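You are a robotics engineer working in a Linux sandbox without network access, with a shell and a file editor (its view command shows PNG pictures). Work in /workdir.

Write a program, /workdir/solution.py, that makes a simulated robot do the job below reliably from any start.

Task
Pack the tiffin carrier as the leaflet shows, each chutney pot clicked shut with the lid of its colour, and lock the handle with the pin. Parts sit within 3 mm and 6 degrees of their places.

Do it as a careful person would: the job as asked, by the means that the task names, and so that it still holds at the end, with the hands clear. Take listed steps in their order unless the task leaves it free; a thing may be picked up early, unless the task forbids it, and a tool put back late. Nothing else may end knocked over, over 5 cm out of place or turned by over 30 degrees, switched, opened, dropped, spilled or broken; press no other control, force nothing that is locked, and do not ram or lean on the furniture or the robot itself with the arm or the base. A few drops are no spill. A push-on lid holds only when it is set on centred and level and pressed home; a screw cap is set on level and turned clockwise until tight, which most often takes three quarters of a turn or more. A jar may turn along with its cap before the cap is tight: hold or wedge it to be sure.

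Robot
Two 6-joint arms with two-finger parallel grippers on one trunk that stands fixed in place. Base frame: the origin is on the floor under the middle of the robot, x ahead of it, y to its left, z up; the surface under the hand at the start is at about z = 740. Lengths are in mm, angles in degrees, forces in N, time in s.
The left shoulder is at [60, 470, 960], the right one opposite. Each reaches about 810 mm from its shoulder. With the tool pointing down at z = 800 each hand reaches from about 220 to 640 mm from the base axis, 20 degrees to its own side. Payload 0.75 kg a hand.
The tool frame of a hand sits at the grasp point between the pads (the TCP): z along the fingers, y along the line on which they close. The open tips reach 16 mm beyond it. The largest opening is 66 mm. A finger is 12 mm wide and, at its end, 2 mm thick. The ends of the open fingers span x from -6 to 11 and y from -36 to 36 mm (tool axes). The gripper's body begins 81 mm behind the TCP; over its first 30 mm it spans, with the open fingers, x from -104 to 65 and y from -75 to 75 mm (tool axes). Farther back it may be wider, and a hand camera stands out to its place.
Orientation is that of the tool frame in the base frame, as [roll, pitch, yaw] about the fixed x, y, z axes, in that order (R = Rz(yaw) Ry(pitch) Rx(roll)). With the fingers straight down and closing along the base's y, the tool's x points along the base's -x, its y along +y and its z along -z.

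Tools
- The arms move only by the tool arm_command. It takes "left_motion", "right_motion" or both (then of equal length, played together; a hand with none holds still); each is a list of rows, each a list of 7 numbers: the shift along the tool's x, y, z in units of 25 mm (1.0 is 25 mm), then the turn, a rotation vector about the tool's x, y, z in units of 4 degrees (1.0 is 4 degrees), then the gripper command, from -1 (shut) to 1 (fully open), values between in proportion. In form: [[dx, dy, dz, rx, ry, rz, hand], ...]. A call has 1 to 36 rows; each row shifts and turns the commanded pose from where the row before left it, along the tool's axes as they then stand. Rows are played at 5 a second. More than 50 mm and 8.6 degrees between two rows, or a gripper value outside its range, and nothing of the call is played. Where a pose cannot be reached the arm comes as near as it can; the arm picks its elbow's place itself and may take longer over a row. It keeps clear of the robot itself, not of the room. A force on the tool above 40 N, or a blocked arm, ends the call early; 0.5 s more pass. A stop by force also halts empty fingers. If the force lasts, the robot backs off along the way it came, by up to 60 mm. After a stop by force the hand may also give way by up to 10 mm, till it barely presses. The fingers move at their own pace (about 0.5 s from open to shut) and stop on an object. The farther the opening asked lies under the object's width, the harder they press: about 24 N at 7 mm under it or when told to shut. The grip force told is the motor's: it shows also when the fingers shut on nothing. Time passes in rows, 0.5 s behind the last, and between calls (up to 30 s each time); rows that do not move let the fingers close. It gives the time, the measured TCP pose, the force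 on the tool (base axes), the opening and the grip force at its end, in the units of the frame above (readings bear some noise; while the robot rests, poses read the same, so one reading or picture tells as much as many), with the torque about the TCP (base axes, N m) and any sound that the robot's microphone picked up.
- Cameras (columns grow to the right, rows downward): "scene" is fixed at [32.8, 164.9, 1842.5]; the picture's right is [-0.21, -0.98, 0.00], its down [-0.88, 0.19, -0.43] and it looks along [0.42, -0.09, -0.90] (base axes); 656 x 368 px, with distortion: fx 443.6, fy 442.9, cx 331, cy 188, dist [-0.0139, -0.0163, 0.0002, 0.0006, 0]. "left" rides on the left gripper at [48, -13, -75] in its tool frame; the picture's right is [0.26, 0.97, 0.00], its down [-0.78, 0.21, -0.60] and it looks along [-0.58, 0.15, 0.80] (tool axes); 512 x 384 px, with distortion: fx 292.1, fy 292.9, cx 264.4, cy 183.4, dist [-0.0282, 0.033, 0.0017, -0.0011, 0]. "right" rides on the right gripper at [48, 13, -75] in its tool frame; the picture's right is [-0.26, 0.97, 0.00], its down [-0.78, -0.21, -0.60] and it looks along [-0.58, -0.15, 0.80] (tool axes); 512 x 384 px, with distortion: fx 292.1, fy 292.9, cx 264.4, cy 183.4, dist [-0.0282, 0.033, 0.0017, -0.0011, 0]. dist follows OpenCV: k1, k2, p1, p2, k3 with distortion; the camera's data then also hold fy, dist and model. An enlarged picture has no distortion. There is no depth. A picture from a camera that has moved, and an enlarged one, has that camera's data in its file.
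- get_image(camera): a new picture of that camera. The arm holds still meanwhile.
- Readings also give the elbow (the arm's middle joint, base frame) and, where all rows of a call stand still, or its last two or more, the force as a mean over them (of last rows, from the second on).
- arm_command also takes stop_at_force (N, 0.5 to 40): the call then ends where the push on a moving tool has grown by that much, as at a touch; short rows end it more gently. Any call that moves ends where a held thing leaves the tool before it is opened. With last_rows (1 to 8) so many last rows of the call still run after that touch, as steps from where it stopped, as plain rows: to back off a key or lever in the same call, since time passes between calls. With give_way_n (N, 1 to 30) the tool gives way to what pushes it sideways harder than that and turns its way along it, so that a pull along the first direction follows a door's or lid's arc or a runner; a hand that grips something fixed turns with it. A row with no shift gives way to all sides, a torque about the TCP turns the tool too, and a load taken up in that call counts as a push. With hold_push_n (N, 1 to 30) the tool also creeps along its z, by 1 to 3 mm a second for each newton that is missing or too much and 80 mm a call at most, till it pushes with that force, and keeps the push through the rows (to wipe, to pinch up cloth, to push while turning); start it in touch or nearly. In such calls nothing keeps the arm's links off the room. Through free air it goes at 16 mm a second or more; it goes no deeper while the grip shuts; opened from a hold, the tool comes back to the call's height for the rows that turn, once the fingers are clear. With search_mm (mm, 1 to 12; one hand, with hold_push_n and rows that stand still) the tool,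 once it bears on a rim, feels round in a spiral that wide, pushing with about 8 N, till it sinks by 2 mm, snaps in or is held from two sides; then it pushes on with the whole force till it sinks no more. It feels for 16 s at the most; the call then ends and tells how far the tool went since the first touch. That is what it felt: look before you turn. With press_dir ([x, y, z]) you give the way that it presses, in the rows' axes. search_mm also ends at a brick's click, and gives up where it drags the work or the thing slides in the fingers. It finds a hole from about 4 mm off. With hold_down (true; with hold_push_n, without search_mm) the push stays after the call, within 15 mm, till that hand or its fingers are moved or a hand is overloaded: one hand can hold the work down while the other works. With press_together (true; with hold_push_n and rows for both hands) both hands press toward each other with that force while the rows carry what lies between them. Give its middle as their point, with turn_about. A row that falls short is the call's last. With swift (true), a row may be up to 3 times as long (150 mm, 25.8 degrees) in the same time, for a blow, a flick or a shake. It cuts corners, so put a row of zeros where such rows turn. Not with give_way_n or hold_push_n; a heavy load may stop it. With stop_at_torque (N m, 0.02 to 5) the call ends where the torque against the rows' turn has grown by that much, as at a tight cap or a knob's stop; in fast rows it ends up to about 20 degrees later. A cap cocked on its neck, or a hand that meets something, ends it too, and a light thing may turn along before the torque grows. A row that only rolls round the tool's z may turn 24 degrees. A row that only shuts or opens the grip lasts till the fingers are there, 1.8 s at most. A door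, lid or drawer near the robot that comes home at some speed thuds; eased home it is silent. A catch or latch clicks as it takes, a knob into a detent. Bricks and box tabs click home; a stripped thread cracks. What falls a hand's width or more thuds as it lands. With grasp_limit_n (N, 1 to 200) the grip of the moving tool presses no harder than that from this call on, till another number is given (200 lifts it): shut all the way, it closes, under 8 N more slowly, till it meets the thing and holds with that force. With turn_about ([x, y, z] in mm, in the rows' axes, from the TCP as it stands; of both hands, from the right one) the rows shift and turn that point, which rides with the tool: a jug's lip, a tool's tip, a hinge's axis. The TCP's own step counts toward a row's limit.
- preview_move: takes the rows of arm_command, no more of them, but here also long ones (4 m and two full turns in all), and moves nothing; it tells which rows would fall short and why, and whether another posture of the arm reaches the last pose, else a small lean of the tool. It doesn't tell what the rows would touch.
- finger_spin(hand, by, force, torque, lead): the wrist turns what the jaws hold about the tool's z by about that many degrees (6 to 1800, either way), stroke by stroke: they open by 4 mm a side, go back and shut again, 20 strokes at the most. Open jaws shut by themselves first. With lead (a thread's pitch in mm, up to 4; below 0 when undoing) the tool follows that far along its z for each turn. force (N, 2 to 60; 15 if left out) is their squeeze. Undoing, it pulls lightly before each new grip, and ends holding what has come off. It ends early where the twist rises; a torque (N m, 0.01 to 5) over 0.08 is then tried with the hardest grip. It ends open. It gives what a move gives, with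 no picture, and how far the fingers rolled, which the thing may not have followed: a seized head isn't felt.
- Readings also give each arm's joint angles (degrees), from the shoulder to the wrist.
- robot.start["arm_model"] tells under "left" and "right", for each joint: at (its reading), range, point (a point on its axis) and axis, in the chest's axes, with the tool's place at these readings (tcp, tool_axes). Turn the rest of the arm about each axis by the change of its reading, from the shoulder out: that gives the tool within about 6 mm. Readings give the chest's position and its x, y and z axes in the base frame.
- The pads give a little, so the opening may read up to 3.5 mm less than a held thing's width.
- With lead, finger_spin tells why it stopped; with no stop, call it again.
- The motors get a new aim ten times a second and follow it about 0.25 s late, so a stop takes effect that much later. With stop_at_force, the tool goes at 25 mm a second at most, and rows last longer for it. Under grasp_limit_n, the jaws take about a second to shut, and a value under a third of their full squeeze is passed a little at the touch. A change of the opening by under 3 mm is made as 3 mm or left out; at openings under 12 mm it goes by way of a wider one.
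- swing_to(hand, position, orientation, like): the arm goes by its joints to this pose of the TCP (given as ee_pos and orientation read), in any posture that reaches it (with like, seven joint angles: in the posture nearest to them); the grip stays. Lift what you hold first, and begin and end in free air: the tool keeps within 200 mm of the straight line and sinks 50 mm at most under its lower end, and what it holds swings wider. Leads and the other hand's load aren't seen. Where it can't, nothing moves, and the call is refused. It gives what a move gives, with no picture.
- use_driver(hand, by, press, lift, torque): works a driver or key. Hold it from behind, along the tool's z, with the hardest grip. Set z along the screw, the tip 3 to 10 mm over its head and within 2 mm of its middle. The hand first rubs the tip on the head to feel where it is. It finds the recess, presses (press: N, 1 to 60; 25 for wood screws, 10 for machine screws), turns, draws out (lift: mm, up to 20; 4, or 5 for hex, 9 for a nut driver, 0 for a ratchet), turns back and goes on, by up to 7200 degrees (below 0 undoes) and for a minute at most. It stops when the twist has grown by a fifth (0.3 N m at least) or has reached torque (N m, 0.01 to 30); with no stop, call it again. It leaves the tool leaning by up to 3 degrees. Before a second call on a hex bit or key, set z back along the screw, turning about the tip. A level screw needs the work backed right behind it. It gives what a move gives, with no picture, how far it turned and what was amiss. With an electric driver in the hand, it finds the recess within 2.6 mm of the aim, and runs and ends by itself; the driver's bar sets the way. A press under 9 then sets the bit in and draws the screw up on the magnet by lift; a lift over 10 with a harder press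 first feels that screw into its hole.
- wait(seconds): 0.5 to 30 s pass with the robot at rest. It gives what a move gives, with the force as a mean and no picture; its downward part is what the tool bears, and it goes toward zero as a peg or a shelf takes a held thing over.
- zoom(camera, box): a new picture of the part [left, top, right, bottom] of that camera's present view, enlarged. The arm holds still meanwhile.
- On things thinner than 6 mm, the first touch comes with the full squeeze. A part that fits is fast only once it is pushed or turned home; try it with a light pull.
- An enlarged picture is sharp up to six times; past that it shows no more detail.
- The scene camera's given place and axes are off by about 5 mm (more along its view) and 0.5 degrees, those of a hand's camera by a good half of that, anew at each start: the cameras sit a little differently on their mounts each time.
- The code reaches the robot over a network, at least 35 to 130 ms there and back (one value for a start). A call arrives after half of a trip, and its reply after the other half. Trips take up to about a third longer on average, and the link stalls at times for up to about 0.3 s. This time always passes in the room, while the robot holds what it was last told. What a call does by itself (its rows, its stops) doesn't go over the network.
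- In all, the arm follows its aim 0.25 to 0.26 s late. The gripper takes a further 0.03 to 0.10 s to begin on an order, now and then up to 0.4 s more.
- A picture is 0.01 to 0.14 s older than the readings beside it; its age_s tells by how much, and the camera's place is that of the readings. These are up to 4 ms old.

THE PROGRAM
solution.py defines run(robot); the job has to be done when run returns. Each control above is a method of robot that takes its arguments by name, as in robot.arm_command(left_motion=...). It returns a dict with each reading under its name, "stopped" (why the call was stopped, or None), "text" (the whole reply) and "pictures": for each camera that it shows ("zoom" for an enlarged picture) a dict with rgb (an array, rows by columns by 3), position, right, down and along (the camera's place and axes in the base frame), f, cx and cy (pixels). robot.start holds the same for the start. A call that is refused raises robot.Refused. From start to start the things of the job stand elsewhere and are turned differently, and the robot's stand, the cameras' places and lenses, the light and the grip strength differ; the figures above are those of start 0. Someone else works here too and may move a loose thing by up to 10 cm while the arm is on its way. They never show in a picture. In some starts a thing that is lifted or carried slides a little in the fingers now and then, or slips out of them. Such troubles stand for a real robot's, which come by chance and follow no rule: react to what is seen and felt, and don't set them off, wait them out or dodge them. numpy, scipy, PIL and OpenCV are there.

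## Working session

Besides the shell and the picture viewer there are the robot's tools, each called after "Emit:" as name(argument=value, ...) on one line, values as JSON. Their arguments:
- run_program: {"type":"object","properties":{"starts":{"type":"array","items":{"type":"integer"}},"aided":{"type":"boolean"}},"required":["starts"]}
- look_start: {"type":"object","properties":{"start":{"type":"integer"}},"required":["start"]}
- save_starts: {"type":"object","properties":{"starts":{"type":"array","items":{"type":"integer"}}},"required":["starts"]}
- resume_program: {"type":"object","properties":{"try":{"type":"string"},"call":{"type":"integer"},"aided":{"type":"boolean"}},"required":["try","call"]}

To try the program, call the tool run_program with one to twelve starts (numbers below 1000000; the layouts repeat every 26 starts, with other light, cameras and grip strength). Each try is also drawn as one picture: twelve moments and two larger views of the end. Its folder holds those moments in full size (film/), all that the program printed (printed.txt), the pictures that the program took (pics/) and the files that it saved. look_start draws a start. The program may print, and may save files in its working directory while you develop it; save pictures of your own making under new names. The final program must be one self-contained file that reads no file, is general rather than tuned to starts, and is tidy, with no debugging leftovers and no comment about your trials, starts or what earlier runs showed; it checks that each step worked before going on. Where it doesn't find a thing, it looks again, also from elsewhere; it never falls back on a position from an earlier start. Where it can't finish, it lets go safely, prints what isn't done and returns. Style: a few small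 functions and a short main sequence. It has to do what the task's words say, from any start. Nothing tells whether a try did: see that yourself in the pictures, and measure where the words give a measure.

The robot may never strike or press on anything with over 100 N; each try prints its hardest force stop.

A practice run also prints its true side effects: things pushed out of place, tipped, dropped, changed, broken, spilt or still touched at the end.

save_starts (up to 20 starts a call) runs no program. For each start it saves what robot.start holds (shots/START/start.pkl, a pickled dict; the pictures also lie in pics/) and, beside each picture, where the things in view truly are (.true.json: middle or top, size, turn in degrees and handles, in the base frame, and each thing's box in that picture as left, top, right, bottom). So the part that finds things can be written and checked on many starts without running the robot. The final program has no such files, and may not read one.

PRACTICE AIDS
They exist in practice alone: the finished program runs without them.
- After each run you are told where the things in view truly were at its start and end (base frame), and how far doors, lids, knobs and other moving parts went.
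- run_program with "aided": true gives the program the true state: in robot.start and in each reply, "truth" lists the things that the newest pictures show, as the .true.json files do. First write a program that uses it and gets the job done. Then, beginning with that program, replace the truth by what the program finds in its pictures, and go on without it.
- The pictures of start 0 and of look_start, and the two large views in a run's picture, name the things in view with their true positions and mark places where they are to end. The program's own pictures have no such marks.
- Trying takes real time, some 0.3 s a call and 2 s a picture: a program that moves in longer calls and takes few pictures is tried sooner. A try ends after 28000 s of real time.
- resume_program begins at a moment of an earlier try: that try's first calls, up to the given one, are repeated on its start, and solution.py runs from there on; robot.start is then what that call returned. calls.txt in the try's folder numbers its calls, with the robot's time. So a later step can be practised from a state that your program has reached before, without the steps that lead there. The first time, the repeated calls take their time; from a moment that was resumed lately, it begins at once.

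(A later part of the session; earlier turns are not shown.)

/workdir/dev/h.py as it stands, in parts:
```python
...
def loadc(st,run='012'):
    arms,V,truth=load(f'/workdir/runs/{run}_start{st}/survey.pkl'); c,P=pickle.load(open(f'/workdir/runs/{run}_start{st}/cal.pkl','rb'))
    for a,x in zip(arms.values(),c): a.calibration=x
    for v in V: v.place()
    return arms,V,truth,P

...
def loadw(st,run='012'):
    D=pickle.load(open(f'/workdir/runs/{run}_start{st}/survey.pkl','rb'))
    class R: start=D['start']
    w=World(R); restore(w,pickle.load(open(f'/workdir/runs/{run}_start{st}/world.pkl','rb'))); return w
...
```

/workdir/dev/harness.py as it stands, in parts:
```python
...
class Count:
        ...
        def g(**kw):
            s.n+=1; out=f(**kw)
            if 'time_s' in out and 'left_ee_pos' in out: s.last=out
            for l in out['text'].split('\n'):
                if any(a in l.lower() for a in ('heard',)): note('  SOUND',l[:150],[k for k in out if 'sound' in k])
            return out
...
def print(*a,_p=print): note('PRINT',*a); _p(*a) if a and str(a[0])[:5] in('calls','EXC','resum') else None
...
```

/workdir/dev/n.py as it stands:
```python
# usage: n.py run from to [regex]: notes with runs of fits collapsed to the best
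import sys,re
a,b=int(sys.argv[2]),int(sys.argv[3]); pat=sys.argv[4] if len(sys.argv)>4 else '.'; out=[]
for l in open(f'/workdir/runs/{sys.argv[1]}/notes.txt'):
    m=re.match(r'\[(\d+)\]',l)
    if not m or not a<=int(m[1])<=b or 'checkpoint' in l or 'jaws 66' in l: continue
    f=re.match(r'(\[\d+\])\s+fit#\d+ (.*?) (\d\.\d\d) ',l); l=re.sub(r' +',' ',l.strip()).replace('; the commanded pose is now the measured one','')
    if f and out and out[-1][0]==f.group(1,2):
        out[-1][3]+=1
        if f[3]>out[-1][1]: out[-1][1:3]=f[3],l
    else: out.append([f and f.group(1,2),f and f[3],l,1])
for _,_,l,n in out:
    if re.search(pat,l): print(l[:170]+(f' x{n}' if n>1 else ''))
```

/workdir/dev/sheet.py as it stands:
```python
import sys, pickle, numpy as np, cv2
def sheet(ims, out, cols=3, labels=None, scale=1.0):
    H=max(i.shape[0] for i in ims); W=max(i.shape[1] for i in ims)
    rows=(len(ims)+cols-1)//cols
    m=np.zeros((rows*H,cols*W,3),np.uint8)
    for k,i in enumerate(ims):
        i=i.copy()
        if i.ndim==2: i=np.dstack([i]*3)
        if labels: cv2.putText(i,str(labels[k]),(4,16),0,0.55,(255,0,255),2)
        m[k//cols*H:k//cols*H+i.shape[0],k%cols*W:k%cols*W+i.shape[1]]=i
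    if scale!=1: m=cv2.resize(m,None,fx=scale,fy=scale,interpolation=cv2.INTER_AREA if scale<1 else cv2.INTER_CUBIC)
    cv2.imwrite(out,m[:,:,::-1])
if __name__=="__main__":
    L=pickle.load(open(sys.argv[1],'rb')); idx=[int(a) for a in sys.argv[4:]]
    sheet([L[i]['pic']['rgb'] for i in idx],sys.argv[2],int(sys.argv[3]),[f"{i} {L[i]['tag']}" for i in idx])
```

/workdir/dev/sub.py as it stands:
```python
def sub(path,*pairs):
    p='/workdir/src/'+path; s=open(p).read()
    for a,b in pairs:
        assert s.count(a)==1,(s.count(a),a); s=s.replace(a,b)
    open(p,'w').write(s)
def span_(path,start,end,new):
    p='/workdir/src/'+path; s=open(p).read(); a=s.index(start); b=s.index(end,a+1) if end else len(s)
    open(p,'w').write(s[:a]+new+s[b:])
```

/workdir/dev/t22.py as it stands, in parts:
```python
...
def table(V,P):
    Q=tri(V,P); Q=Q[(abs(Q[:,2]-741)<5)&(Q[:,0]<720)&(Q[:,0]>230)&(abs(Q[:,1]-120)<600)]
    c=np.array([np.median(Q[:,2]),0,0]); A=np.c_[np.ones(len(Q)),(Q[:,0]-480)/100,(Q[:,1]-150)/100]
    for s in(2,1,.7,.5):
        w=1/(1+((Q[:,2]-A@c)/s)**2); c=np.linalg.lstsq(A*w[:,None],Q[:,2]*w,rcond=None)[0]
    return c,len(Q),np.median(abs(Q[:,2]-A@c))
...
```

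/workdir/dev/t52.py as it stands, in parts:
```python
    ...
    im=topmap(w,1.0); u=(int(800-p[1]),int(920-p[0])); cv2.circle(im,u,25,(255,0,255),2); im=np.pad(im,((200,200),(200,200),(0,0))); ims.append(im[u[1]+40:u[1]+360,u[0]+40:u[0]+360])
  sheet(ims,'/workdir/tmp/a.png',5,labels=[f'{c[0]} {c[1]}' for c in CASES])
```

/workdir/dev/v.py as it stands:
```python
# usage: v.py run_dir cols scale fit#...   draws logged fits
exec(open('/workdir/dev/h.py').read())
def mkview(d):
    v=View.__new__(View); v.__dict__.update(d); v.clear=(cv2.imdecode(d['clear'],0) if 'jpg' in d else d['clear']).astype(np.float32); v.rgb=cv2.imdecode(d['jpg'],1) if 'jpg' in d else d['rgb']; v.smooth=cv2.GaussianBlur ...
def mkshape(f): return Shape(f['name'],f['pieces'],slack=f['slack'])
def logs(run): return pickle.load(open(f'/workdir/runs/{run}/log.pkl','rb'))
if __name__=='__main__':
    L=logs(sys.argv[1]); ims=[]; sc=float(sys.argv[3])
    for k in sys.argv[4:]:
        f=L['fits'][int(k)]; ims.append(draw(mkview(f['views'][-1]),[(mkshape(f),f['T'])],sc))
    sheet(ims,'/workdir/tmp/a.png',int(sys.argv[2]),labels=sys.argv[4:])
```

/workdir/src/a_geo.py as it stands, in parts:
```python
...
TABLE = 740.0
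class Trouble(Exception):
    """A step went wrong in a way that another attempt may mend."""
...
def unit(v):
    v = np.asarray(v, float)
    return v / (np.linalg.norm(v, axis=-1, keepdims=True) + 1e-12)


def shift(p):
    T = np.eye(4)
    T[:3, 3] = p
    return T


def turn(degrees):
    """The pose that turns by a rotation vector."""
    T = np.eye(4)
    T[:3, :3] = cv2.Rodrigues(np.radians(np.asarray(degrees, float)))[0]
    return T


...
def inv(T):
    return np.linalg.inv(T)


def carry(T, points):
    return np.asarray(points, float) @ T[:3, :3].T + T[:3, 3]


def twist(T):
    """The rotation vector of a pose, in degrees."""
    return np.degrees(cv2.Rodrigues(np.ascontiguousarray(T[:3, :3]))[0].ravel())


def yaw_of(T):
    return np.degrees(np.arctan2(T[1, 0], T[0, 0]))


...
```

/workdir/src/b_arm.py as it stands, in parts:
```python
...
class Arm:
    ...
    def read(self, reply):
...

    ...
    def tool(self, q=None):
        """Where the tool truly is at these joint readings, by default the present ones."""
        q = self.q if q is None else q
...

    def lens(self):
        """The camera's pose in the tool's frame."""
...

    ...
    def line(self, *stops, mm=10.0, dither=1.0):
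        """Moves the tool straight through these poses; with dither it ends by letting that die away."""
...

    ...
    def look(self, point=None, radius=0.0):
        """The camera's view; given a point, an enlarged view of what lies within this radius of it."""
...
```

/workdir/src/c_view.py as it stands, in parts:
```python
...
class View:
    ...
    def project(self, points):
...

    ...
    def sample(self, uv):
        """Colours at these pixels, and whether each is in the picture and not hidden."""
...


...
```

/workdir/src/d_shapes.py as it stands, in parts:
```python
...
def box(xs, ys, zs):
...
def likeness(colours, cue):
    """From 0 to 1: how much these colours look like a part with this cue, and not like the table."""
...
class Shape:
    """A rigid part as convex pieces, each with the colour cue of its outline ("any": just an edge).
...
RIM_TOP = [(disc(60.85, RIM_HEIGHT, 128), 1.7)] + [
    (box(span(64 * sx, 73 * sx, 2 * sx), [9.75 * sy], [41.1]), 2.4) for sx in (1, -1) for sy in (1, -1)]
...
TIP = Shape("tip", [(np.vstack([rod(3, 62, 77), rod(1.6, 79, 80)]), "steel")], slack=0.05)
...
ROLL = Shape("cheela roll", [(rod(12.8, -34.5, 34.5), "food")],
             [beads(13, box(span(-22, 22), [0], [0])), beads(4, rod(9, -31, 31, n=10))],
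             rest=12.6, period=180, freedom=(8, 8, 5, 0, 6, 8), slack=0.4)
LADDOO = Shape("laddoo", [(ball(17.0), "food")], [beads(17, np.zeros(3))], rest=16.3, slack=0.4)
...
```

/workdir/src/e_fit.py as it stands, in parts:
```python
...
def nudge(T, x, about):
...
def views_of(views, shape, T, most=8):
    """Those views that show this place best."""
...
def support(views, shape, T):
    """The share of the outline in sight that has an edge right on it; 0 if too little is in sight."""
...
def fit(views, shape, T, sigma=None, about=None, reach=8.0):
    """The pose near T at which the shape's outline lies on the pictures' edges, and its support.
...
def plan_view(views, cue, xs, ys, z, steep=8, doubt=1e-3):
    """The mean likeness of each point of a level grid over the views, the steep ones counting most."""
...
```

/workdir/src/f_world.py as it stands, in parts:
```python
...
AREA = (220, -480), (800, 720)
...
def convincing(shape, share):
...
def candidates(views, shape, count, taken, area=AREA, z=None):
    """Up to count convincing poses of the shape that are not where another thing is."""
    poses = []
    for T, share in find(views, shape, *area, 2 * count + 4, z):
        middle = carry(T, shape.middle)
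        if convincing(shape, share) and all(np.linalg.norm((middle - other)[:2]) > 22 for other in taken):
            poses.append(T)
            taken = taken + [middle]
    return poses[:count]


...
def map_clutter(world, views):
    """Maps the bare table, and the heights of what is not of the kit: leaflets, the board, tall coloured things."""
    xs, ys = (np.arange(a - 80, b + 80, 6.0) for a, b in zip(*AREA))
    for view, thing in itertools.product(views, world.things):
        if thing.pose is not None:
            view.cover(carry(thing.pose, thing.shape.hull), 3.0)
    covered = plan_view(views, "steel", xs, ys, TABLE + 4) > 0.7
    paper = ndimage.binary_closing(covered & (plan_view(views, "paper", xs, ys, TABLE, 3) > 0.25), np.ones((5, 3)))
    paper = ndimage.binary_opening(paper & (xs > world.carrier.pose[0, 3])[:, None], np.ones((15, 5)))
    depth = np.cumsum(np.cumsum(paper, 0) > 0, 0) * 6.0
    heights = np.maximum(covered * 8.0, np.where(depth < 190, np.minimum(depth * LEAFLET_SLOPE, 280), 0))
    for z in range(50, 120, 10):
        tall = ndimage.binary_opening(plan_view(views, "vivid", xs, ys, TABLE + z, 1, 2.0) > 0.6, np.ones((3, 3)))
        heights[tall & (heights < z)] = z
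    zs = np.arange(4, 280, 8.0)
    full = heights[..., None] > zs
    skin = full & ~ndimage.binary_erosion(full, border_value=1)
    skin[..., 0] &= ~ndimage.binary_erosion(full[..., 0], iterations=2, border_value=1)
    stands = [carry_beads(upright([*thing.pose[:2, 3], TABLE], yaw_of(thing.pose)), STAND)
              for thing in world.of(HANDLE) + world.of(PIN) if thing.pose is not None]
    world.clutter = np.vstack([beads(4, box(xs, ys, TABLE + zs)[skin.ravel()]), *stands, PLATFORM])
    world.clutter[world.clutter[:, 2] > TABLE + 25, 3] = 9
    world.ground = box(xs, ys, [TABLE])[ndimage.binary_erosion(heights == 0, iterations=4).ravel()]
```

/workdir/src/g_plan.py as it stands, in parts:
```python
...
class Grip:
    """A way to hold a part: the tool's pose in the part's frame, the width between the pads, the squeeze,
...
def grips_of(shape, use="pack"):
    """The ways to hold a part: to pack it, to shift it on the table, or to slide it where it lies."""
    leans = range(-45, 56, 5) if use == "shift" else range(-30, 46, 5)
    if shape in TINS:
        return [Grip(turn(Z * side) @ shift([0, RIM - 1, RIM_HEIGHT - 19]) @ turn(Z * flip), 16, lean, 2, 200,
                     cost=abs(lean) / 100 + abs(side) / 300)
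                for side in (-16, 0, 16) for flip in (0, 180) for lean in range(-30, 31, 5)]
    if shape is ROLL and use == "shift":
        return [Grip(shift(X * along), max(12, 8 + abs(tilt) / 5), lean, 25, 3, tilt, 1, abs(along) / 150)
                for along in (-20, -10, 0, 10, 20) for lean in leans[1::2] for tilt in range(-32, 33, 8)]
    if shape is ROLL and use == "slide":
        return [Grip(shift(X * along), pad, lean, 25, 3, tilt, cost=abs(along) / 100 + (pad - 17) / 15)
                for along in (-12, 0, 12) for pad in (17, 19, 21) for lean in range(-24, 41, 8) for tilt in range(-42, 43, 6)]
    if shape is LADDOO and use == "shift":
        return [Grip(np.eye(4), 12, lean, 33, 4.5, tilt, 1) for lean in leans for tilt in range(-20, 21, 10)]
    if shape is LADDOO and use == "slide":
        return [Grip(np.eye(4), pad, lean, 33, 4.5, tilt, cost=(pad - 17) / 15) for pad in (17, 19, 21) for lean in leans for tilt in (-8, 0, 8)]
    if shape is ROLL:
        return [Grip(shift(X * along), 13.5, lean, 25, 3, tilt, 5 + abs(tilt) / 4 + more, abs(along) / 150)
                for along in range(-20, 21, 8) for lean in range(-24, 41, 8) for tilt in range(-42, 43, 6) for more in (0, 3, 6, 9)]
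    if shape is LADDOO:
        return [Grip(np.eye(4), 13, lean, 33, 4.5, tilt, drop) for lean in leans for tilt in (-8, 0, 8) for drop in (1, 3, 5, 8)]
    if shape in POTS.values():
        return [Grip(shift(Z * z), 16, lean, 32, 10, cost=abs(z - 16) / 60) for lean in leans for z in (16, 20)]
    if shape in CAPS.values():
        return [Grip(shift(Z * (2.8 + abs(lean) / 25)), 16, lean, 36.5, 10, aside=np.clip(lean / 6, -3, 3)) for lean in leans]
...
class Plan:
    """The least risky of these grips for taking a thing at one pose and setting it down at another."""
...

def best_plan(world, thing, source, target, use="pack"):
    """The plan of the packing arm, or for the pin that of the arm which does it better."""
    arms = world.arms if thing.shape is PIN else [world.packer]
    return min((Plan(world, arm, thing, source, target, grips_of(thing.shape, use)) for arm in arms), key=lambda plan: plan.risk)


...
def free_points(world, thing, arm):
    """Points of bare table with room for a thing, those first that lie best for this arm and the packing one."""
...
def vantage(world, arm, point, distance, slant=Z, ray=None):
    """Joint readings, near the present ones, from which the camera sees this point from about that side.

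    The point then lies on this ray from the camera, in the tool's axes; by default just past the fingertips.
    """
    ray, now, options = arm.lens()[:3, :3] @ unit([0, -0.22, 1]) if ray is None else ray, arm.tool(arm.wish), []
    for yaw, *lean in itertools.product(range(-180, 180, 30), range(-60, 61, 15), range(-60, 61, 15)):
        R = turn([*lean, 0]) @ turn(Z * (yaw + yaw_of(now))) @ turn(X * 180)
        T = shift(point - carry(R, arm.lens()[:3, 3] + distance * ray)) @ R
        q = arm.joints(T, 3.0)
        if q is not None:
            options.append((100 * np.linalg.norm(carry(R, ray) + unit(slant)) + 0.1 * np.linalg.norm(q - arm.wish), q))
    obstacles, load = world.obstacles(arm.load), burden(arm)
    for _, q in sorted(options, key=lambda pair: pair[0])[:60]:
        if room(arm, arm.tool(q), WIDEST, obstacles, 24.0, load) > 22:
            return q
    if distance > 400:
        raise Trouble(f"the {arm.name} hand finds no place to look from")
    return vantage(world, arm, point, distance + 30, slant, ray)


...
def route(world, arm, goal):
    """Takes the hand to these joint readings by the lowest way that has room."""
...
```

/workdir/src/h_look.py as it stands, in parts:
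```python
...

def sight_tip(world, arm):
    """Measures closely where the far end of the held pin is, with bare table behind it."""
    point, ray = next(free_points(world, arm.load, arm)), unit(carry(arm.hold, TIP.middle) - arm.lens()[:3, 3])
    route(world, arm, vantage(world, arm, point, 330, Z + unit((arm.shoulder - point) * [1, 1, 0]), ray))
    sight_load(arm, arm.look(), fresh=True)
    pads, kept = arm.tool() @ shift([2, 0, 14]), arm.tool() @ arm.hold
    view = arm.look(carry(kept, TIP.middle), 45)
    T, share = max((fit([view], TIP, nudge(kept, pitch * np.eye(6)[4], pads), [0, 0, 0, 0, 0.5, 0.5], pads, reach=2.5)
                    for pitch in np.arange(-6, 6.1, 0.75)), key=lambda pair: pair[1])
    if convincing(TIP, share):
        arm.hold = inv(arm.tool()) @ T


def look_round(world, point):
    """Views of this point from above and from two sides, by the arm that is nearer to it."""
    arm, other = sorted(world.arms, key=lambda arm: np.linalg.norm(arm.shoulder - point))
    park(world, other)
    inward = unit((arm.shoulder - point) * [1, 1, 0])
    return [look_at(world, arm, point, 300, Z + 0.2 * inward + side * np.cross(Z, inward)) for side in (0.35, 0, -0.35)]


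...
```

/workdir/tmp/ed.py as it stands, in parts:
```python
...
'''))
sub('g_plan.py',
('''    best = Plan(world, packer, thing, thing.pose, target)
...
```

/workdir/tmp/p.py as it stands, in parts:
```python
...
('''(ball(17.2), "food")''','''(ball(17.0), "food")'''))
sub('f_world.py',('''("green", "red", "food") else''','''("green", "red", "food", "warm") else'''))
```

```bash
cd /workdir && cat > dev/t61.py <<'E'
exec(open('/workdir/dev/v.py').read().split('\nif __name__')[0])
import re
for s in (1,3,4,5,10,11,12):
    run=f'025_start{s}'; L=logs(run); F=L['fits']; seen=set()
    for l in L['notes']:
        m=re.match(r'\[(\d+)\] SEEN (ribbed tin|three-well tin|quartered tin).*\[\(\[(.*?)\]',l)
        if not m or m[2] in seen: continue
        seen.add(m[2]); n=int(m[1]); tr=np.array(eval(m[3]))[:2]
        fs=[f for f in F if n-45<f['n']<=n and f['name']==m[2] and f['about'] is not None]
        c=[f for f in F if n-14<f['n']<=n and f['name']=='uprights'][-1]['T']; c=c if 0<=yaw_of(c)%360<180 else c@turn(Z*180)
        out=[]
        for f in fs[-3:]:
            v=mkview(f['views'][0]); T,a=fit([v],Shape('rim',RIM_TOP),f['T'],f['sigma'],f['about'],reach=3.)
            d=c[:3,:3].T@(T-f['T'])[:3,3]; w=c[:3,:3].T@twist(f['T']@inv(fs[0]['T'])) ; z=c[:3,:3].T@f['T'][:3,2]*57.3
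            out.append(f'{f["share"]:.2f} d{d[0]:5.1f}{d[1]:5.1f} lean{z[0]:5.1f}{z[1]:5.1f}')
        print(s,m[2][:5],tr,' | '.join(out))
E
python3 dev/t61.py; grep -E "lower calls" runs/025_start{5,11,12,4}/notes.txt | awk '$4>9' | cut -c1-100
```

```text
1 ribbe [-1. -0.] 0.63 d  0.4 -0.5 lean  1.0 -0.3 | 0.63 d  0.1 -0.1 lean  0.1  0.4 | 0.61 d  0.1 -0.3 lean  0.5  0.3
1 three [-1. -0.] 0.64 d  0.2  0.1 lean -2.2  0.7 | 0.66 d -0.0 -0.0 lean -1.9  1.4 | 0.67 d  0.1 -0.1 lean -1.1  0.3
1 quart [-0.  1.] 0.75 d -0.2  0.5 lean -0.4 -0.8 | 0.78 d -0.2 -0.2 lean -0.3 -0.3 | 0.75 d -0.1 -0.1 lean -0.5 -0.2
3 ribbe [0. 0.] 0.30 d  0.7 -0.1 lean -1.7  0.5 | 0.37 d -0.5 -0.1 lean-10.9  0.7 | 0.13 d  0.3 -0.1 lean-17.8  1.3
3 three [ 2. -0.] 0.75 d  0.2  0.1 lean  1.0 -1.2 | 0.68 d -0.5 -0.1 lean -0.3 -0.3 | 0.66 d -0.2 -0.1 lean -0.3 -0.3
3 quart [ 2. -0.] 0.75 d  0.5  0.5 lean  0.0  0.5 | 0.75 d -1.1 -0.1 lean -1.8  1.0 | 0.80 d -0.4 -0.0 lean -0.8  0.2
4 ribbe [1. 1.] 0.94 d -0.0 -0.0 lean -0.7  0.6 | 0.88 d  0.0 -0.0 lean -0.8 -0.3 | 0.88 d  0.0 -0.0 lean -0.4 -0.8
4 three [-0. -2.] 0.68 d  0.0 -0.0 lean -0.2  0.3 | 0.71 d -0.1 -0.0 lean -0.7 -1.0 | 0.68 d  0.0 -0.1 lean -0.9 -0.1
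4 quart [3. 2.] 0.77 d  0.0 -0.2 lean  0.1  0.7 | 0.80 d  0.2 -0.0 lean -0.3 -0.1 | 0.78 d -0.1 -0.2 lean -0.8 -0.2
5 ribbe [1. 0.] 0.49 d  1.3 -0.4 lean -0.8  0.8 | 0.43 d -0.0 -0.0 lean -9.4  0.3 | 0.30 d -0.2 -0.1 lean-14.7  1.0
5 three [ 1. -1.] 0.63 d  0.3 -0.1 lean -0.4  0.6 | 0.66 d  0.0 -0.1 lean -0.8  0.2 | 0.67 d  0.0 -0.0 lean -0.6  0.0
5 quart [4. 0.] 0.74 d -0.1  0.0 lean -0.7 -0.3 | 0.82 d -0.0 -0.0 lean  0.3 -0.9 | 0.81 d -0.0 -0.0 lean  0.3 -0.3
10 ribbe [1. 1.] 0.67 d  1.4  0.3 lean  1.1  0.1 | 0.66 d -0.6 -0.1 lean  1.7  0.8 | 0.68 d  0.4 -0.2 lean  1.8  0.7
10 three [ 0. -1.] 0.70 d  0.9 -0.4 lean -0.3 -0.7 | 0.65 d  0.9 -0.2 lean -1.3 -0.3 | 0.72 d  0.8 -0.2 lean -2.0 -0.1
10 quart [3. 0.] 0.88 d -0.2  0.2 lean  0.8  0.2 | 0.84 d -1.1  0.6 lean -0.2 -0.1 | 0.85 d -1.5  0.5 lean -0.1 -0.2
11 ribbe [1. 0.] 0.68 d  0.2 -0.8 lean  0.1 -0.8 | 0.71 d -0.1 -0.1 lean  1.4  1.3 | 0.77 d  0.4 -0.2 lean  0.8 -0.3
11 three [1. 0.] 0.71 d  0.1 -0.1 lean -0.9 -1.3 | 0.72 d -0.7 -0.0 lean  0.1  0.1 | 0.72 d -0.3 -0.1 lean -0.3 -0.1
11 quart [3. 0.] 0.94 d  0.2 -0.4 lean  0.3  1.0 | 0.96 d  0.8  0.3 lean -1.3  0.0 | 0.96 d  0.2  0.1 lean -0.8 -0.5
12 ribbe [1. 1.] 0.61 d  0.9 -0.5 lean  1.8 -0.6 | 0.61 d  0.8 -0.2 lean  1.7  1.0 | 0.75 d  1.0 -0.2 lean  0.7  0.4
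12 three [0. 0.] 0.74 d  0.4  0.1 lean  0.5 -1.2 | 0.69 d -0.9 -0.1 lean -1.0 -0.3 | 0.66 d -0.1 -0.1 lean -1.1 -0.3
12 quart [ 3. -0.] 0.81 d -0.6 -0.0 lean -1.0  0.7 | 0.85 d  0.0 -0.1 lean -0.4 -0.3 | 0.85 d -0.7 -0.1 lean -0.5 -0.1
runs/025_start11/notes.txt:[327]   lower calls 10 [-1.1  0.  -1.3]
runs/025_start4/notes.txt:[1287]   lower calls 13 [ 1.3 -0.  -2. ]
```

```bash
cd /workdir && for s in 11 5 12 10; do n=$(grep "SEEN quart" runs/025_start$s/notes.txt | head -1 | sed 's/^\[\([0-9]*\)\].*/\1/'); python3 dev/n.py 025_start$s $((n-27)) $((n-9)) | cut -c1-120; echo; done
```

```text
[758] jaws 0.00 -> 2.60 F 32.50 miss [0.5 0.3 0.7] [0.4 0.6 0.5]
[761] fit#368 quartered tin hand 0.94 [-0.6 -0.7 0.6] [-1.9 1.5 2. ]
[767] fit#369 quartered tin hand 0.96 [0.6 0.2 0.2] [ 0.1 -0.9 0.9]
[767] fit#370 three-well tin 0.00 [ 0.9 -0.3 -0. ] [0. 0. 0.]
[769] fit#371 quartered tin hand 0.96 [0.6 0.2 0.3] [-0. -0.6 0.7]
[769] fit#372 three-well tin 0.00 [0. 0. 0.] [0. 0. 0.]
[775] lower calls 6 [ 0.8 2.3 -0.7]

[687] jaws 0.00 -> 2.30 F 32.60 miss [1. 0.5 1.5] [0.8 0.7 1.4]
[690] fit#293 quartered tin hand 0.74 [-0. 0.3 0.3] [-0.6 -0.7 0.2]
[695] fit#294 quartered tin hand 0.82 [-0.3 -0. -0.1] [-0.2 0.5 0.2]
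[695] fit#295 three-well tin 0.00 [-0. -0. 0.] [0. 0. 0.]
[697] fit#296 quartered tin hand 0.81 [-0.3 -0.1 -0.1] [-0.3 0.2 0.2]
[697] fit#297 three-well tin 0.00 [-0. -0. 0.] [0. 0. 0.]
[701] lower calls 4 [-0.6 1.1 -0.5]

[722] jaws 0.00 -> 2.50 F 25.10 miss [ 0.3 -0.8 0.9] [-0.1 -0.8 0.8]
[725] fit#439 quartered tin hand 0.81 [-0.7 -1. 1.9] [-1.2 1.2 -0.9]
[730] fit#440 quartered tin hand 0.85 [-0.3 -0.1 0.2] [-0. 0.1 -0.3]
[730] fit#441 three-well tin 0.95 [-0.5 0.1 -0. ] [0. 0. 0.]
[732] fit#442 quartered tin hand 0.85 [-0.3 -0.1 0.3] [-0.2 0.1 -0.3]
[732] fit#443 three-well tin 0.82 [-0. 0.6 -0. ] [0. 0. 0.]
[738] lower calls 6 [-0.5 0.1 -1.5]

[596] jaws 0.00 -> 3.50 F 29.10 miss [0.5 0.8 2.1] [0.5 0.9 2.1]
[599] fit#473 quartered tin hand 0.88 [-0.7 -0.6 0.1] [-2.3 -0. 1.7]
[604] fit#474 quartered tin hand 0.84 [-0.2 -0. 0.2] [-0.3 0.3 -0.2]
[604] fit#475 three-well tin 0.00 [-0.5 0.3 -0. ] [0. 0. 0.]
[606] fit#476 quartered tin hand 0.85 [-0. -0.1 -0. ] [-0.1 0.3 -0.2]
[606] fit#477 three-well tin 0.00 [0. 0. 0.] [0. 0. 0.]
[612] lower calls 6 [-0.1 0.5 -0.7]
```

```bash
cd /workdir && python3 dev/n.py 025_start6 465 800 'PRINT|PLAN|FOUND|SEEN|SLIDE|SOUND' | cut -c1-190 | head -40; grep -h "jaws 0.00" runs/025_start12/notes.txt | sed -E 's/miss.*//' | awk '{printf "%s/%s ", $5, $7}'
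```

```text
[465] SEEN cheela roll [ 0.5 -0.9 -0.3] [-0. -0.4 0.3] 1.00 misfit 0.73 in carrier [ 0.8 -31.6] [([0.0, -33.0, 23.0], 0.0, 36)]
[475] FOUND cheela roll [449.1 165. 765.1] [([520.0, 141.0, 763.0], 36), ([175.0, 724.0, 13.0], 108), ([454.0, 139.0, 763.0], 0)]
[484] PLAN cheela roll left 1.10 l0 t32 d1 [448.5 165.1 765.1] -> [224. 772. 752.6]
[496] PRINT something is in the way at the cheela roll
[507] FOUND cheela roll [445.1 161.5 764.9] [([520.0, 141.0, 763.0], 36), ([175.0, 724.0, 13.0], 108), ([452.0, 139.0, 763.0], 0)]
[516] PLAN cheela roll left 1.91 l8 t-18 d12 [443.5 162.8 765.9] -> [480.1 145.1 763.1]
[525] PRINT something is in the left hand's way
[536] FOUND cheela roll [444.3 162.1 766.2] [([519.0, 142.0, 763.0], 36), ([175.0, 724.0, 13.0], 108), ([451.0, 139.0, 763.0], 0)]
[545] PLAN cheela roll left 2.52 l8 t-18 d12 [443.5 162.6 766.3] -> [479.7 145.9 763.3]
[554] PRINT something is in the left hand's way
[565] FOUND cheela roll [444.2 161.6 765.6] [([519.0, 142.0, 763.0], 36), ([175.0, 724.0, 13.0], 108), ([451.0, 140.0, 763.0], 0)]
[574] PRINT no grip reaches the cheela roll
[652] FOUND cheela roll None [([519.0, 142.0, 763.0], 36), ([175.0, 724.0, 13.0], 108), ([451.0, 140.0, 763.0], 0)]
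[661] PRINT the cheela roll is not in sight
[739] FOUND cheela roll None [([519.0, 142.0, 763.0], 36), ([175.0, 724.0, 13.0], 108), ([451.0, 140.0, 763.0], 0)]
[748] PRINT the cheela roll is not in sight
[757] FOUND cheela roll [443.7 167.9 763. ] [([519.0, 142.0, 763.0], 36), ([175.0, 724.0, 13.0], 108), ([451.0, 140.0, 763.0], 0)]
[766] PLAN cheela roll left 1.37 l-10 t16 d1 [443.5 168.4 762.9] -> [224. 772. 752.6]
[772] PRINT the left arm stopped: stopped in row 21 (left hand): the force on the tool passed its limit at 40 N (the readings are from after the stop)
[774] PRINT EXC the cheela roll could not be packed
2.50/25.10 2.50/24.90 22.50/3.40 21.90/6.70 23.00/2.50 23.50/1.60 21.60/1.60 21.90/2.30 2.50/25.10 31.30/9.80 31.50/9.80 30.80/9.20 31.30/9.60 36.30/10.10 36.60/9.60 0.00/9.00 36.60/8.60 36.30/8.20 0.00/15.10 36.30/9.90 36.60/9.80 0.00/15.20 2.50/25.10 2.50/24.80 33.10/6.30 33.40/5.20 32.70/6.10 32.20/5.40 32.40/5.50 33.60/3.70 33.10/5.80 33.10/6.00 34.50/25.40 17.00/25.20 16.60/24.60 
```

```bash
cd /workdir && python3 dev/n.py 025_start6 100 256 'PRINT|PLAN|FOUND|SEEN|SLIDE|SOUND|jaws 0' | cut -c1-200 | head -30; grep -n "SOUND" runs/025_start6/notes.txt | head; python3 dev/n.py 025_start6 284 312 | cut -c1-170; ls runs/025_start6/film
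```

```text
[103] SEEN ribbed tin [0.7 1.6 0.7] [ 1.2 -0.6 -0.3] 0.96 misfit 0.93 in carrier [0.7 1.6] [([1.0, 1.0, 30.0], 0.0, 0)]
[104] PLAN cheela roll left 0.49 l-40 t8 d1 [ 419. -159.3 762.1] -> [224. 772. 752.6]
[118] jaws 0.00 -> 22.10 F 2.60 miss [ 0.7 0. -0.2] [ 0.6 -1. 0.8]
[129] SOUND heard: thud, thud []
[132] PRINT the cheela roll is not where it was
[219] FOUND cheela roll None [([320.0, -330.0, 753.0], 0), ([175.0, 724.0, 13.0], 108), ([505.0, -180.0, 761.0], 0)]
[228] PLAN cheela roll right 0.09 l0 t8 d1 [ 503. -175.3 761.8] -> [278. -38. 752.6]
[239] jaws 0.00 -> 21.20 F 11.20 miss [ 0.5 -0.3 0.1] [ 0.1 -0. -0. ]
[253] PLAN cheela roll left 0.78 l0 t0 d14 [277.7 -39.6 754.9] -> [444.6 143.4 762.6]
221:[129]   SOUND heard: thud, thud []
[284] fit#224 ribbed tin 0.90 [-0.3 0.4 -0. ] [0. 0. 0.1]
[284] fit#225 cheela roll 1.00 [ 0.8 -0.6 -0.4] [ 0.2 -0.3 -0.1]
[284] SEEN cheela roll [-0.6 -0.8 -0.4] [ 0.2 -0.3 -0.1] 1.00 misfit 0.80 in carrier [-0.1 31.5] [([-0.0, 31.0, 23.0], 1.0, 0)]
[285] PLAN cheela roll right 0.16 l0 t-8 d1 [ 319.9 -327.3 753.9] -> [314. -8. 752.6]
[290] fit#226 cheela roll 0.63 [ 0.4 0.6 -0.3] [ 0. -0.1 -0.3]
[294] fit#227 cheela roll 0.93 [ 0.4 -0.2 0.1] [0. 0. 0.]
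[296] jaws 0.00 -> 23.10 F 3.50 miss [-0.2 0.6 0. ] [-0.4 0.7 0. ]
[299] fit#228 cheela roll hand 0.82 [-0.2 -0.8 0.5] [-0.1 -0.5 0.1] x2
[304] fit#230 cheela roll hand 1.00 [0.3 0.1 0.3] [ 0.1 -0.5 -0. ] x2
[306] jaws 29.00 -> 29.00 F 0.00 miss [-1. 1.3 0.5] [-0.7 1.4 0.4]
[310] fit#232 cheela roll 0.99 [ 0.1 -0.5 1.1] [ 0. 0.1 -0.7]
[310] PLAN cheela roll left 1.05 l8 t0 d14 [314.8 -10. 753.3] -> [507.6 145.9 762.7]
00_0s.png
01_53s.png
02_93s.png
03_192s.png
04_278s.png
05_440s.png
06_616s.png
07_913s.png
08_1067s.png
09_1320s.png
10_1543s.png
11_1852s.png
```

View /workdir/runs/025_start6/film.png

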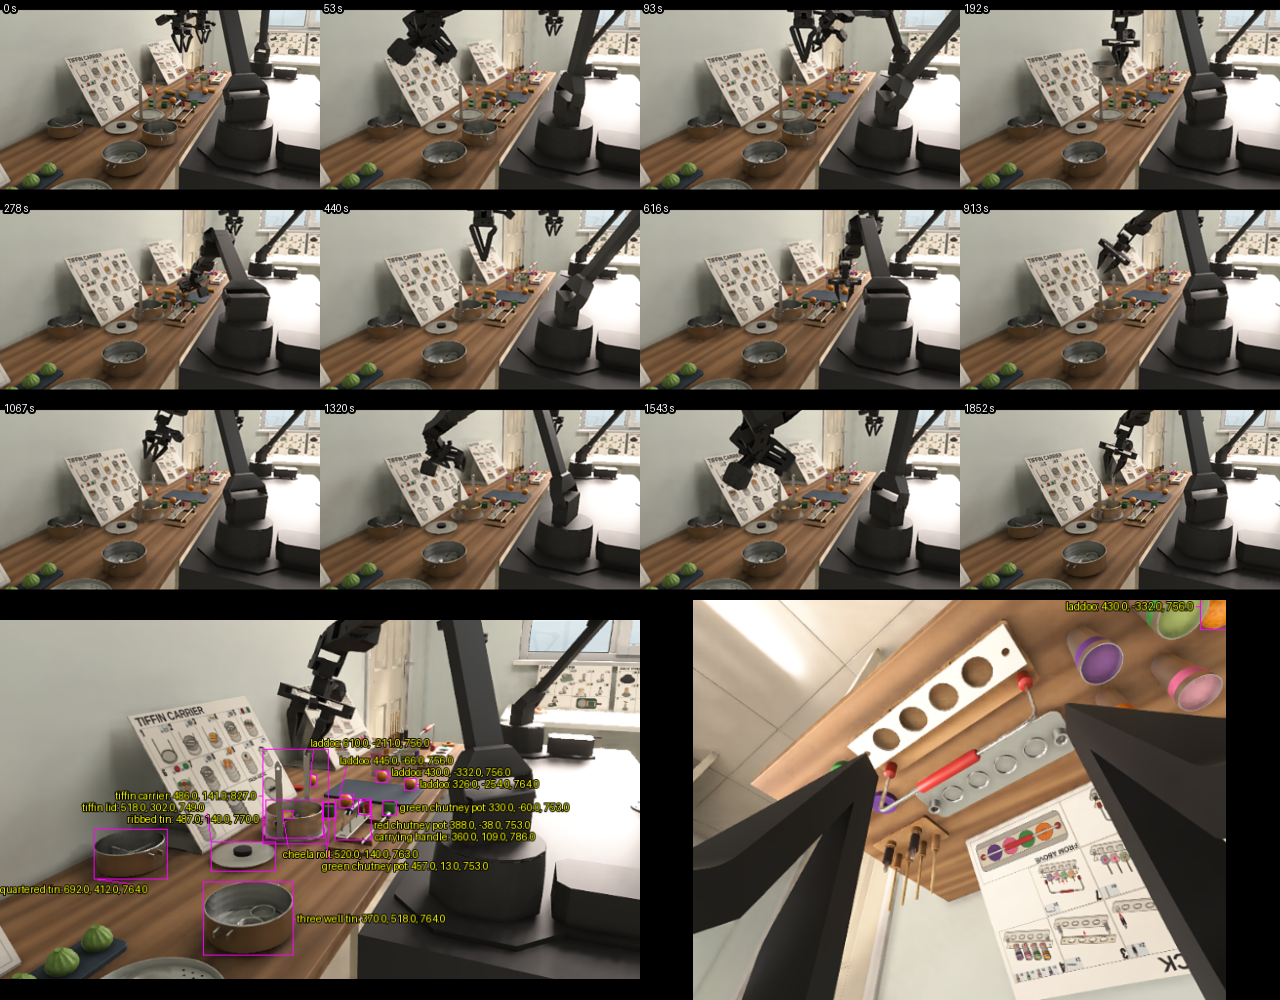

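```bash
cd /workdir && sed -n 40,80p dev/h.py; ls runs/*/survey.pkl | tr '\n' ' '; cat dev/t13.py
```

```text
    D=pickle.load(open(f'/workdir/runs/{run}_start{st}/survey.pkl','rb'))
    class R: start=D['start']
    w=World(R); restore(w,pickle.load(open(f'/workdir/runs/{run}_start{st}/world.pkl','rb'))); return w
def state(w): return dict(cal=[a.calibration for a in w.arms],things=[(t.pose,t.packed) for t in w.things],clutter=w.clutter,ground=w.ground)
def restore(w,s):
    for a,c in zip(w.arms,s['cal']): a.calibration=c
    for t,(p,k) in zip(w.things,s["things"]): t.pose,t.packed=p,k or t.shape is CARRIER
    w.clutter,w.ground=s['clutter'],s['ground']
def topmap(w,s=0.5):
    im=np.full((int(760*s),int(1440*s),3),255,np.uint8); px=lambda p:(int((800-p[1])*s),int((920-p[0])*s))
    for p in w.ground: cv2.circle(im,px(p),1,(240,220,190),-1)
    O=w.obstacles()
    for p in O[np.argsort(O[:,2])]:
        c=cv2.applyColorMap(np.uint8([[np.clip((p[2]+p[3]-740)*1.3,0,255)]]),cv2.COLORMAP_JET)[0,0][::-1].tolist()
        cv2.circle(im,px(p),max(1,int(p[3]*s)),c,-1)
    return im
def use(name): exec(open(f'/workdir/dev/{name}.py').read().split('\nif __name__')[0],globals())
def loadck(run,ck=None):
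    class R: start=pickle.load(open('/workdir/shots/0/start.pkl','rb'))
    fs=sorted(glob.glob(f'/workdir/runs/{run}/ck_*.pkl')); s=pickle.load(open(fs[0] if ck is None else f'/workdir/runs/{run}/ck_{ck:04d}.pkl','rb'))
    w=World(R); restore(w,s); return w
def layout(st):
    return loadck({3:'022_start3',6:'022_start6',7:'022_start7',9:'022_start9',12:'022_start12'}[st]) if st in(3,6,7,9,12) else loadw(st) if st<13 else loadck(sorted(glob.glob(f'/workdir/runs/*_start{st}'))[0].split('/')[-1])
runs/012_start0/survey.pkl runs/012_start1/survey.pkl runs/012_start10/survey.pkl runs/012_start11/survey.pkl runs/012_start2/survey.pkl runs/012_start4/survey.pkl runs/012_start5/survey.pkl runs/012_start8/survey.pkl exec(open('/workdir/dev/h.py').read())
def desc(p):
    G=p.grip.pose; return f'{p.arm.name[0]}{p.risk:.2f} l{np.degrees(np.arcsin(-G[2,0])):.0f} t{np.degrees(np.arcsin(G[2,1])):.0f} d{p.grip.drop:.0f}'
if __name__=='__main__':
  for st in map(int,sys.argv[1:]):
    w=layout(st); C=w.carrier.pose; out=[]; t=time.time()
    for shape,tg in leaflet(w):
        th=min((x for x in w.of(shape) if not x.packed),key=lambda x:np.linalg.norm(x.pose[:3,3]-w.packer.shoulder))
        target=tg.pose(); o=th.name[:3]+th.name[-3]+':'
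        for k in range(4):
            try: p=plan_for(w,th,target)
            except Trouble as e: o+=' FAIL'; break
            o+=' '+desc(p); th.pose=p.target
            if p.target is target: break
            o+=f'>{p.target[0,3]:.0f},{p.target[1,3]:.0f}'
        if shape is TINS[0]:
            a=w.packer; a.load=th; a.q=a.joints(target@p.grip.pose,-5) if a.joints(target@p.grip.pose,-5) is not None else a.joints(target@turn(Z*180)@p.grip.pose,-5); d=nearer(w,a); a.load=None; o+=f' pull{d[:2].round()}'; w.carrier.pose=shift(d)@w.carrier.pose; target=tg.pose()
        th.pose=target; th.packed=True; out.append(o)
    print('start',st,C[:2,3].round(),f'{time.time()-t:.0f}s',' | '.join(o for o in out if os.environ.get('ALL') or 'FAIL' in o or 'pull' in o or o.count('>')>1 or max(map(float,re.findall(r'[lr](\d\.\d\d)',o)))>(1.1 if 'che' in o else 0.7)),flush=True)
```

```bash
cd /workdir && cat > dev/t62.py <<'E'
exec(open('/workdir/dev/h.py').read())
ims=[]
xs,ys=(np.arange(a-80,b+80,6.0) for a,b in zip(*AREA))
for st in (0,2,5,11):
    arms,V,truth,P=loadc(st); w=loadw(st)
    grid=np.dstack([*np.meshgrid(xs,ys,indexing='ij'),np.full((len(xs),len(ys)),TABLE)]).astype(np.float32)
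    tot=np.zeros(grid.shape); W=np.zeros(grid.shape[:2])
    for v in V:
        c,cl=v.sample(v.project(grid)); k=cl*unit(v.eye-grid)[...,2]**8; tot+=c*k[...,None]; W+=k
    im=np.uint8(tot/np.maximum(W,1e-9)[...,None]); g=im.copy()
    for p in w.ground: g[int(round((p[0]-xs[0])/6)),int(round((p[1]-ys[0])/6))]=(0,255,0)
    for a in (im,cv2.addWeighted(im,0.6,g,0.4,0)):
        a=cv2.resize(a[::-1,::-1],None,fx=3,fy=3,interpolation=cv2.INTER_NEAREST)
        for x in (200,250,300,700,800): y=int((xs[-1]-x)/2); cv2.line(a,(0,y),(15,y),(255,0,0)); cv2.putText(a,str(x),(16,y+4),0,0.4,(255,0,0))
        ims.append(a)
sheet(ims,'/workdir/tmp/a.png',2)
E
python3 dev/t62.py
```

```text
(no output)
```

View /workdir/tmp/a.png

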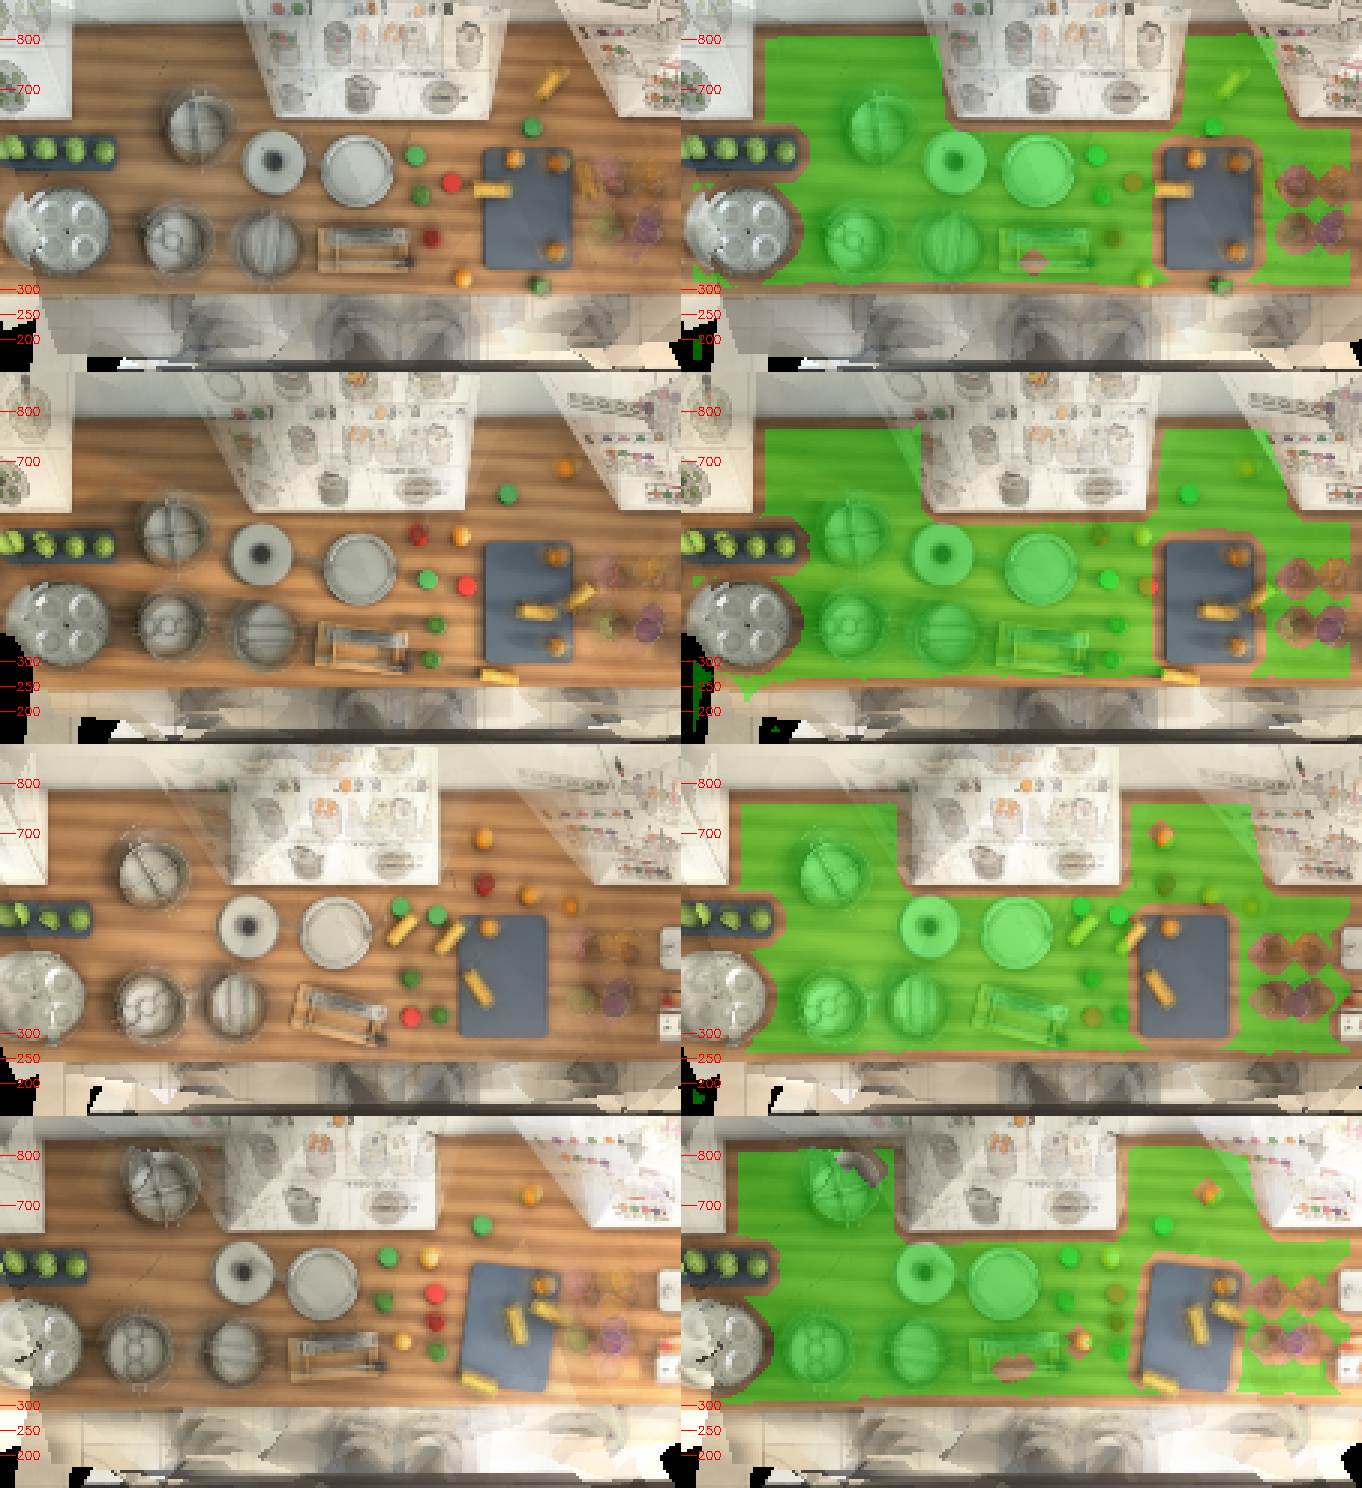

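```bash
cd /workdir && mkdir -p bak/v8 && cp src/*.py bak/v8/ && cat dev/sub.py && python3 - <<'E'
import sys; sys.path.insert(0,'dev')
from sub import *
sub('f_world.py',
("""    world.ground = box(xs, ys, [TABLE])[ndimage.binary_erosion(heights == 0, iterations=4).ravel()]
""","""    table = ndimage.binary_erosion(np.mean(plan_view(views, "warm", xs, ys, TABLE) > 0.5, axis=1) > 0.15, iterations=2)
    bare = (heights == 0) & table[:, None] & (ys > AREA[0][1]) & (ys < AREA[1][1])
    world.ground = box(xs, ys, [TABLE])[ndimage.binary_erosion(bare, iterations=4).ravel()]
"""),
("""        middle = carry(T, shape.middle)
        if convincing(shape, share) and all(np.linalg.norm((middle - other)[:2]) > 22 for other in taken):
""","""        middle, knobs = carry(T, shape.middle), [piece for piece in shape.pieces if piece[1] == "black"]
        if knobs and support(views_of(views, shape, T), Shape("knob", knobs, slack=0.4), T) < 0.25:
            continue
        if convincing(shape, share) and all(np.linalg.norm((middle - other)[:2]) > 22 for other in taken):
"""))
sub('g_plan.py',
("""    if shape is ROLL and use == "slide":
        return [Grip(shift(X * along), pad, lean, 25, 3, tilt, cost=abs(along) / 100 + (pad - 17) / 15)
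                for along in (-12, 0, 12) for pad in (17, 19, 21) for lean in range(-24, 41, 8) for tilt in range(-42, 43, 6)]
""",""),
("""    if shape is LADDOO and use == "slide":
        return [Grip(np.eye(4), pad, lean, 33, 4.5, tilt, cost=(pad - 17) / 15) for pad in (17, 19, 21) for lean in leans for tilt in (-8, 0, 8)]
""",""),
('''"""The ways to hold a part: to pack it, to shift it on the table, or to slide it where it lies."""''','''"""The ways to hold a part: to pack it, or to shift it on the table."""'''),
("def best_plan(world, thing, source, target, use=\"pack\"):","def best_plan(world, thing, source, target):"),
("min((Plan(world, arm, thing, source, target, grips_of(thing.shape, use)) for arm in arms)","min((Plan(world, arm, thing, source, target) for arm in arms)"),
("""    The point then lies on this ray from the camera, in the tool's axes; by default just past the fingertips.
    \"\"\"
    ray, now, options = arm.lens()[:3, :3] @ unit([0, -0.22, 1]) if ray is None else ray, arm.tool(arm.wish), []
""","""    The point then lies just past the fingertips, or else on this ray from the camera, in the tool's axes;
    with a ray, only the steepness of the slant counts.
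    \"\"\"
    line, care = (arm.lens()[:3, :3] @ unit([0, -0.22, 1]), 1) if ray is None else (ray, 3 * Z)
    now, options = arm.tool(arm.wish), []
"""),
("distance * ray)) @ R","distance * line)) @ R"),
("100 * np.linalg.norm(carry(R, ray) + unit(slant))","100 * np.linalg.norm(care * (carry(R, line) + unit(slant)))"))
span_('h_look.py','def sight_tip','def look_round','''def sight_tip(world, arm):
    """Measures where the far end of the held pin is. It is held level for that, with bare table behind it."""
    ray, pitches = unit(carry(arm.hold, TIP.middle) - arm.lens()[:3, 3]), np.arange(-24, 24, 0.25)
    for point in itertools.islice(free_points(world, arm.load, arm), 0, 24, 6):
        route(world, arm, vantage(world, arm, point, 400, X + 0.35 * Z, ray))
        pads, view = arm.tool() @ shift([2, 0, 14]), arm.look()
        poses = [nudge(arm.tool() @ arm.hold, pitch * np.eye(6)[4], pads) for pitch in pitches]
        steel = likeness(view.sample(view.project(np.array([carry(T, TIP.middle) for T in poses])))[0], "steel")
        ends = np.correlate(steel, np.r_[[1] * 8, [0] * 5, [-1] * 8] / 8, "same") * np.sign(pads[:3, 1] @ arm.tool()[:3, 1])
        T = poses[ends.argmax()]
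        T, share = fit([arm.look(carry(T, TIP.middle), 45)], TIP, T, [0, 0, 0, 0, 0.7, 0.5], pads, reach=4.0)
        if ends.max() > 0.5 and convincing(TIP, share):
            arm.hold = inv(arm.tool()) @ T
            return
    raise Trouble("the pin's tip is not to be seen")


''')
E
cat > dev/t63.py <<'E'
exec(open('/workdir/dev/v.py').read().split('\nif __name__')[0])
for s in (1,3,4,5,10,11,12):
    F=logs(f'025_start{s}')['fits']; f=[f for f in F if f['name']=='pin' and f['about'] is not None][0]
    view=mkview(f['views'][0]); pads=f['about']; pitches=np.arange(-24,24,.25)
    poses=[nudge(f['T'],p*np.eye(6)[4],pads) for p in pitches]
    steel=likeness(view.sample(view.project(np.array([carry(T,[77,0,0]) for T in poses])))[0],'steel')
    print(s,''.join(str(int(x*9.9)) for x in steel[::2]))
E
python3 dev/t63.py
```

```text
def sub(path,*pairs):
    p='/workdir/src/'+path; s=open(p).read()
    for a,b in pairs:
        assert s.count(a)==1,(s.count(a),a); s=s.replace(a,b)
    open(p,'w').write(s)
def span_(path,start,end,new):
    p='/workdir/src/'+path; s=open(p).read(); a=s.index(start); b=s.index(end,a+1) if end else len(s)
    open(p,'w').write(s[:a]+new+s[b:])
1 999999999999999998887899989820332000110000000189999999999998887764433211100000000000000000000000
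3 999999999999999555459999833302000000110000002899999999999987654310000000000000000000000000000000
4 999999999999866669999534652111223322211232211389999999998764421111111111110000000000000001001211
5 999999999993299988952011000000000000000000000599999999999998888765554310000000000000000000000000
10 999999999999999999999999999999999999900000000069999888877665554421100000000000000000000000000000
11 999999999999999999976455689983213310000011100299999999999999988765433211100000000000000000000000
12 999999999999954655999998321331110001111011111289999999999999876653322110000000000000000000000000
```

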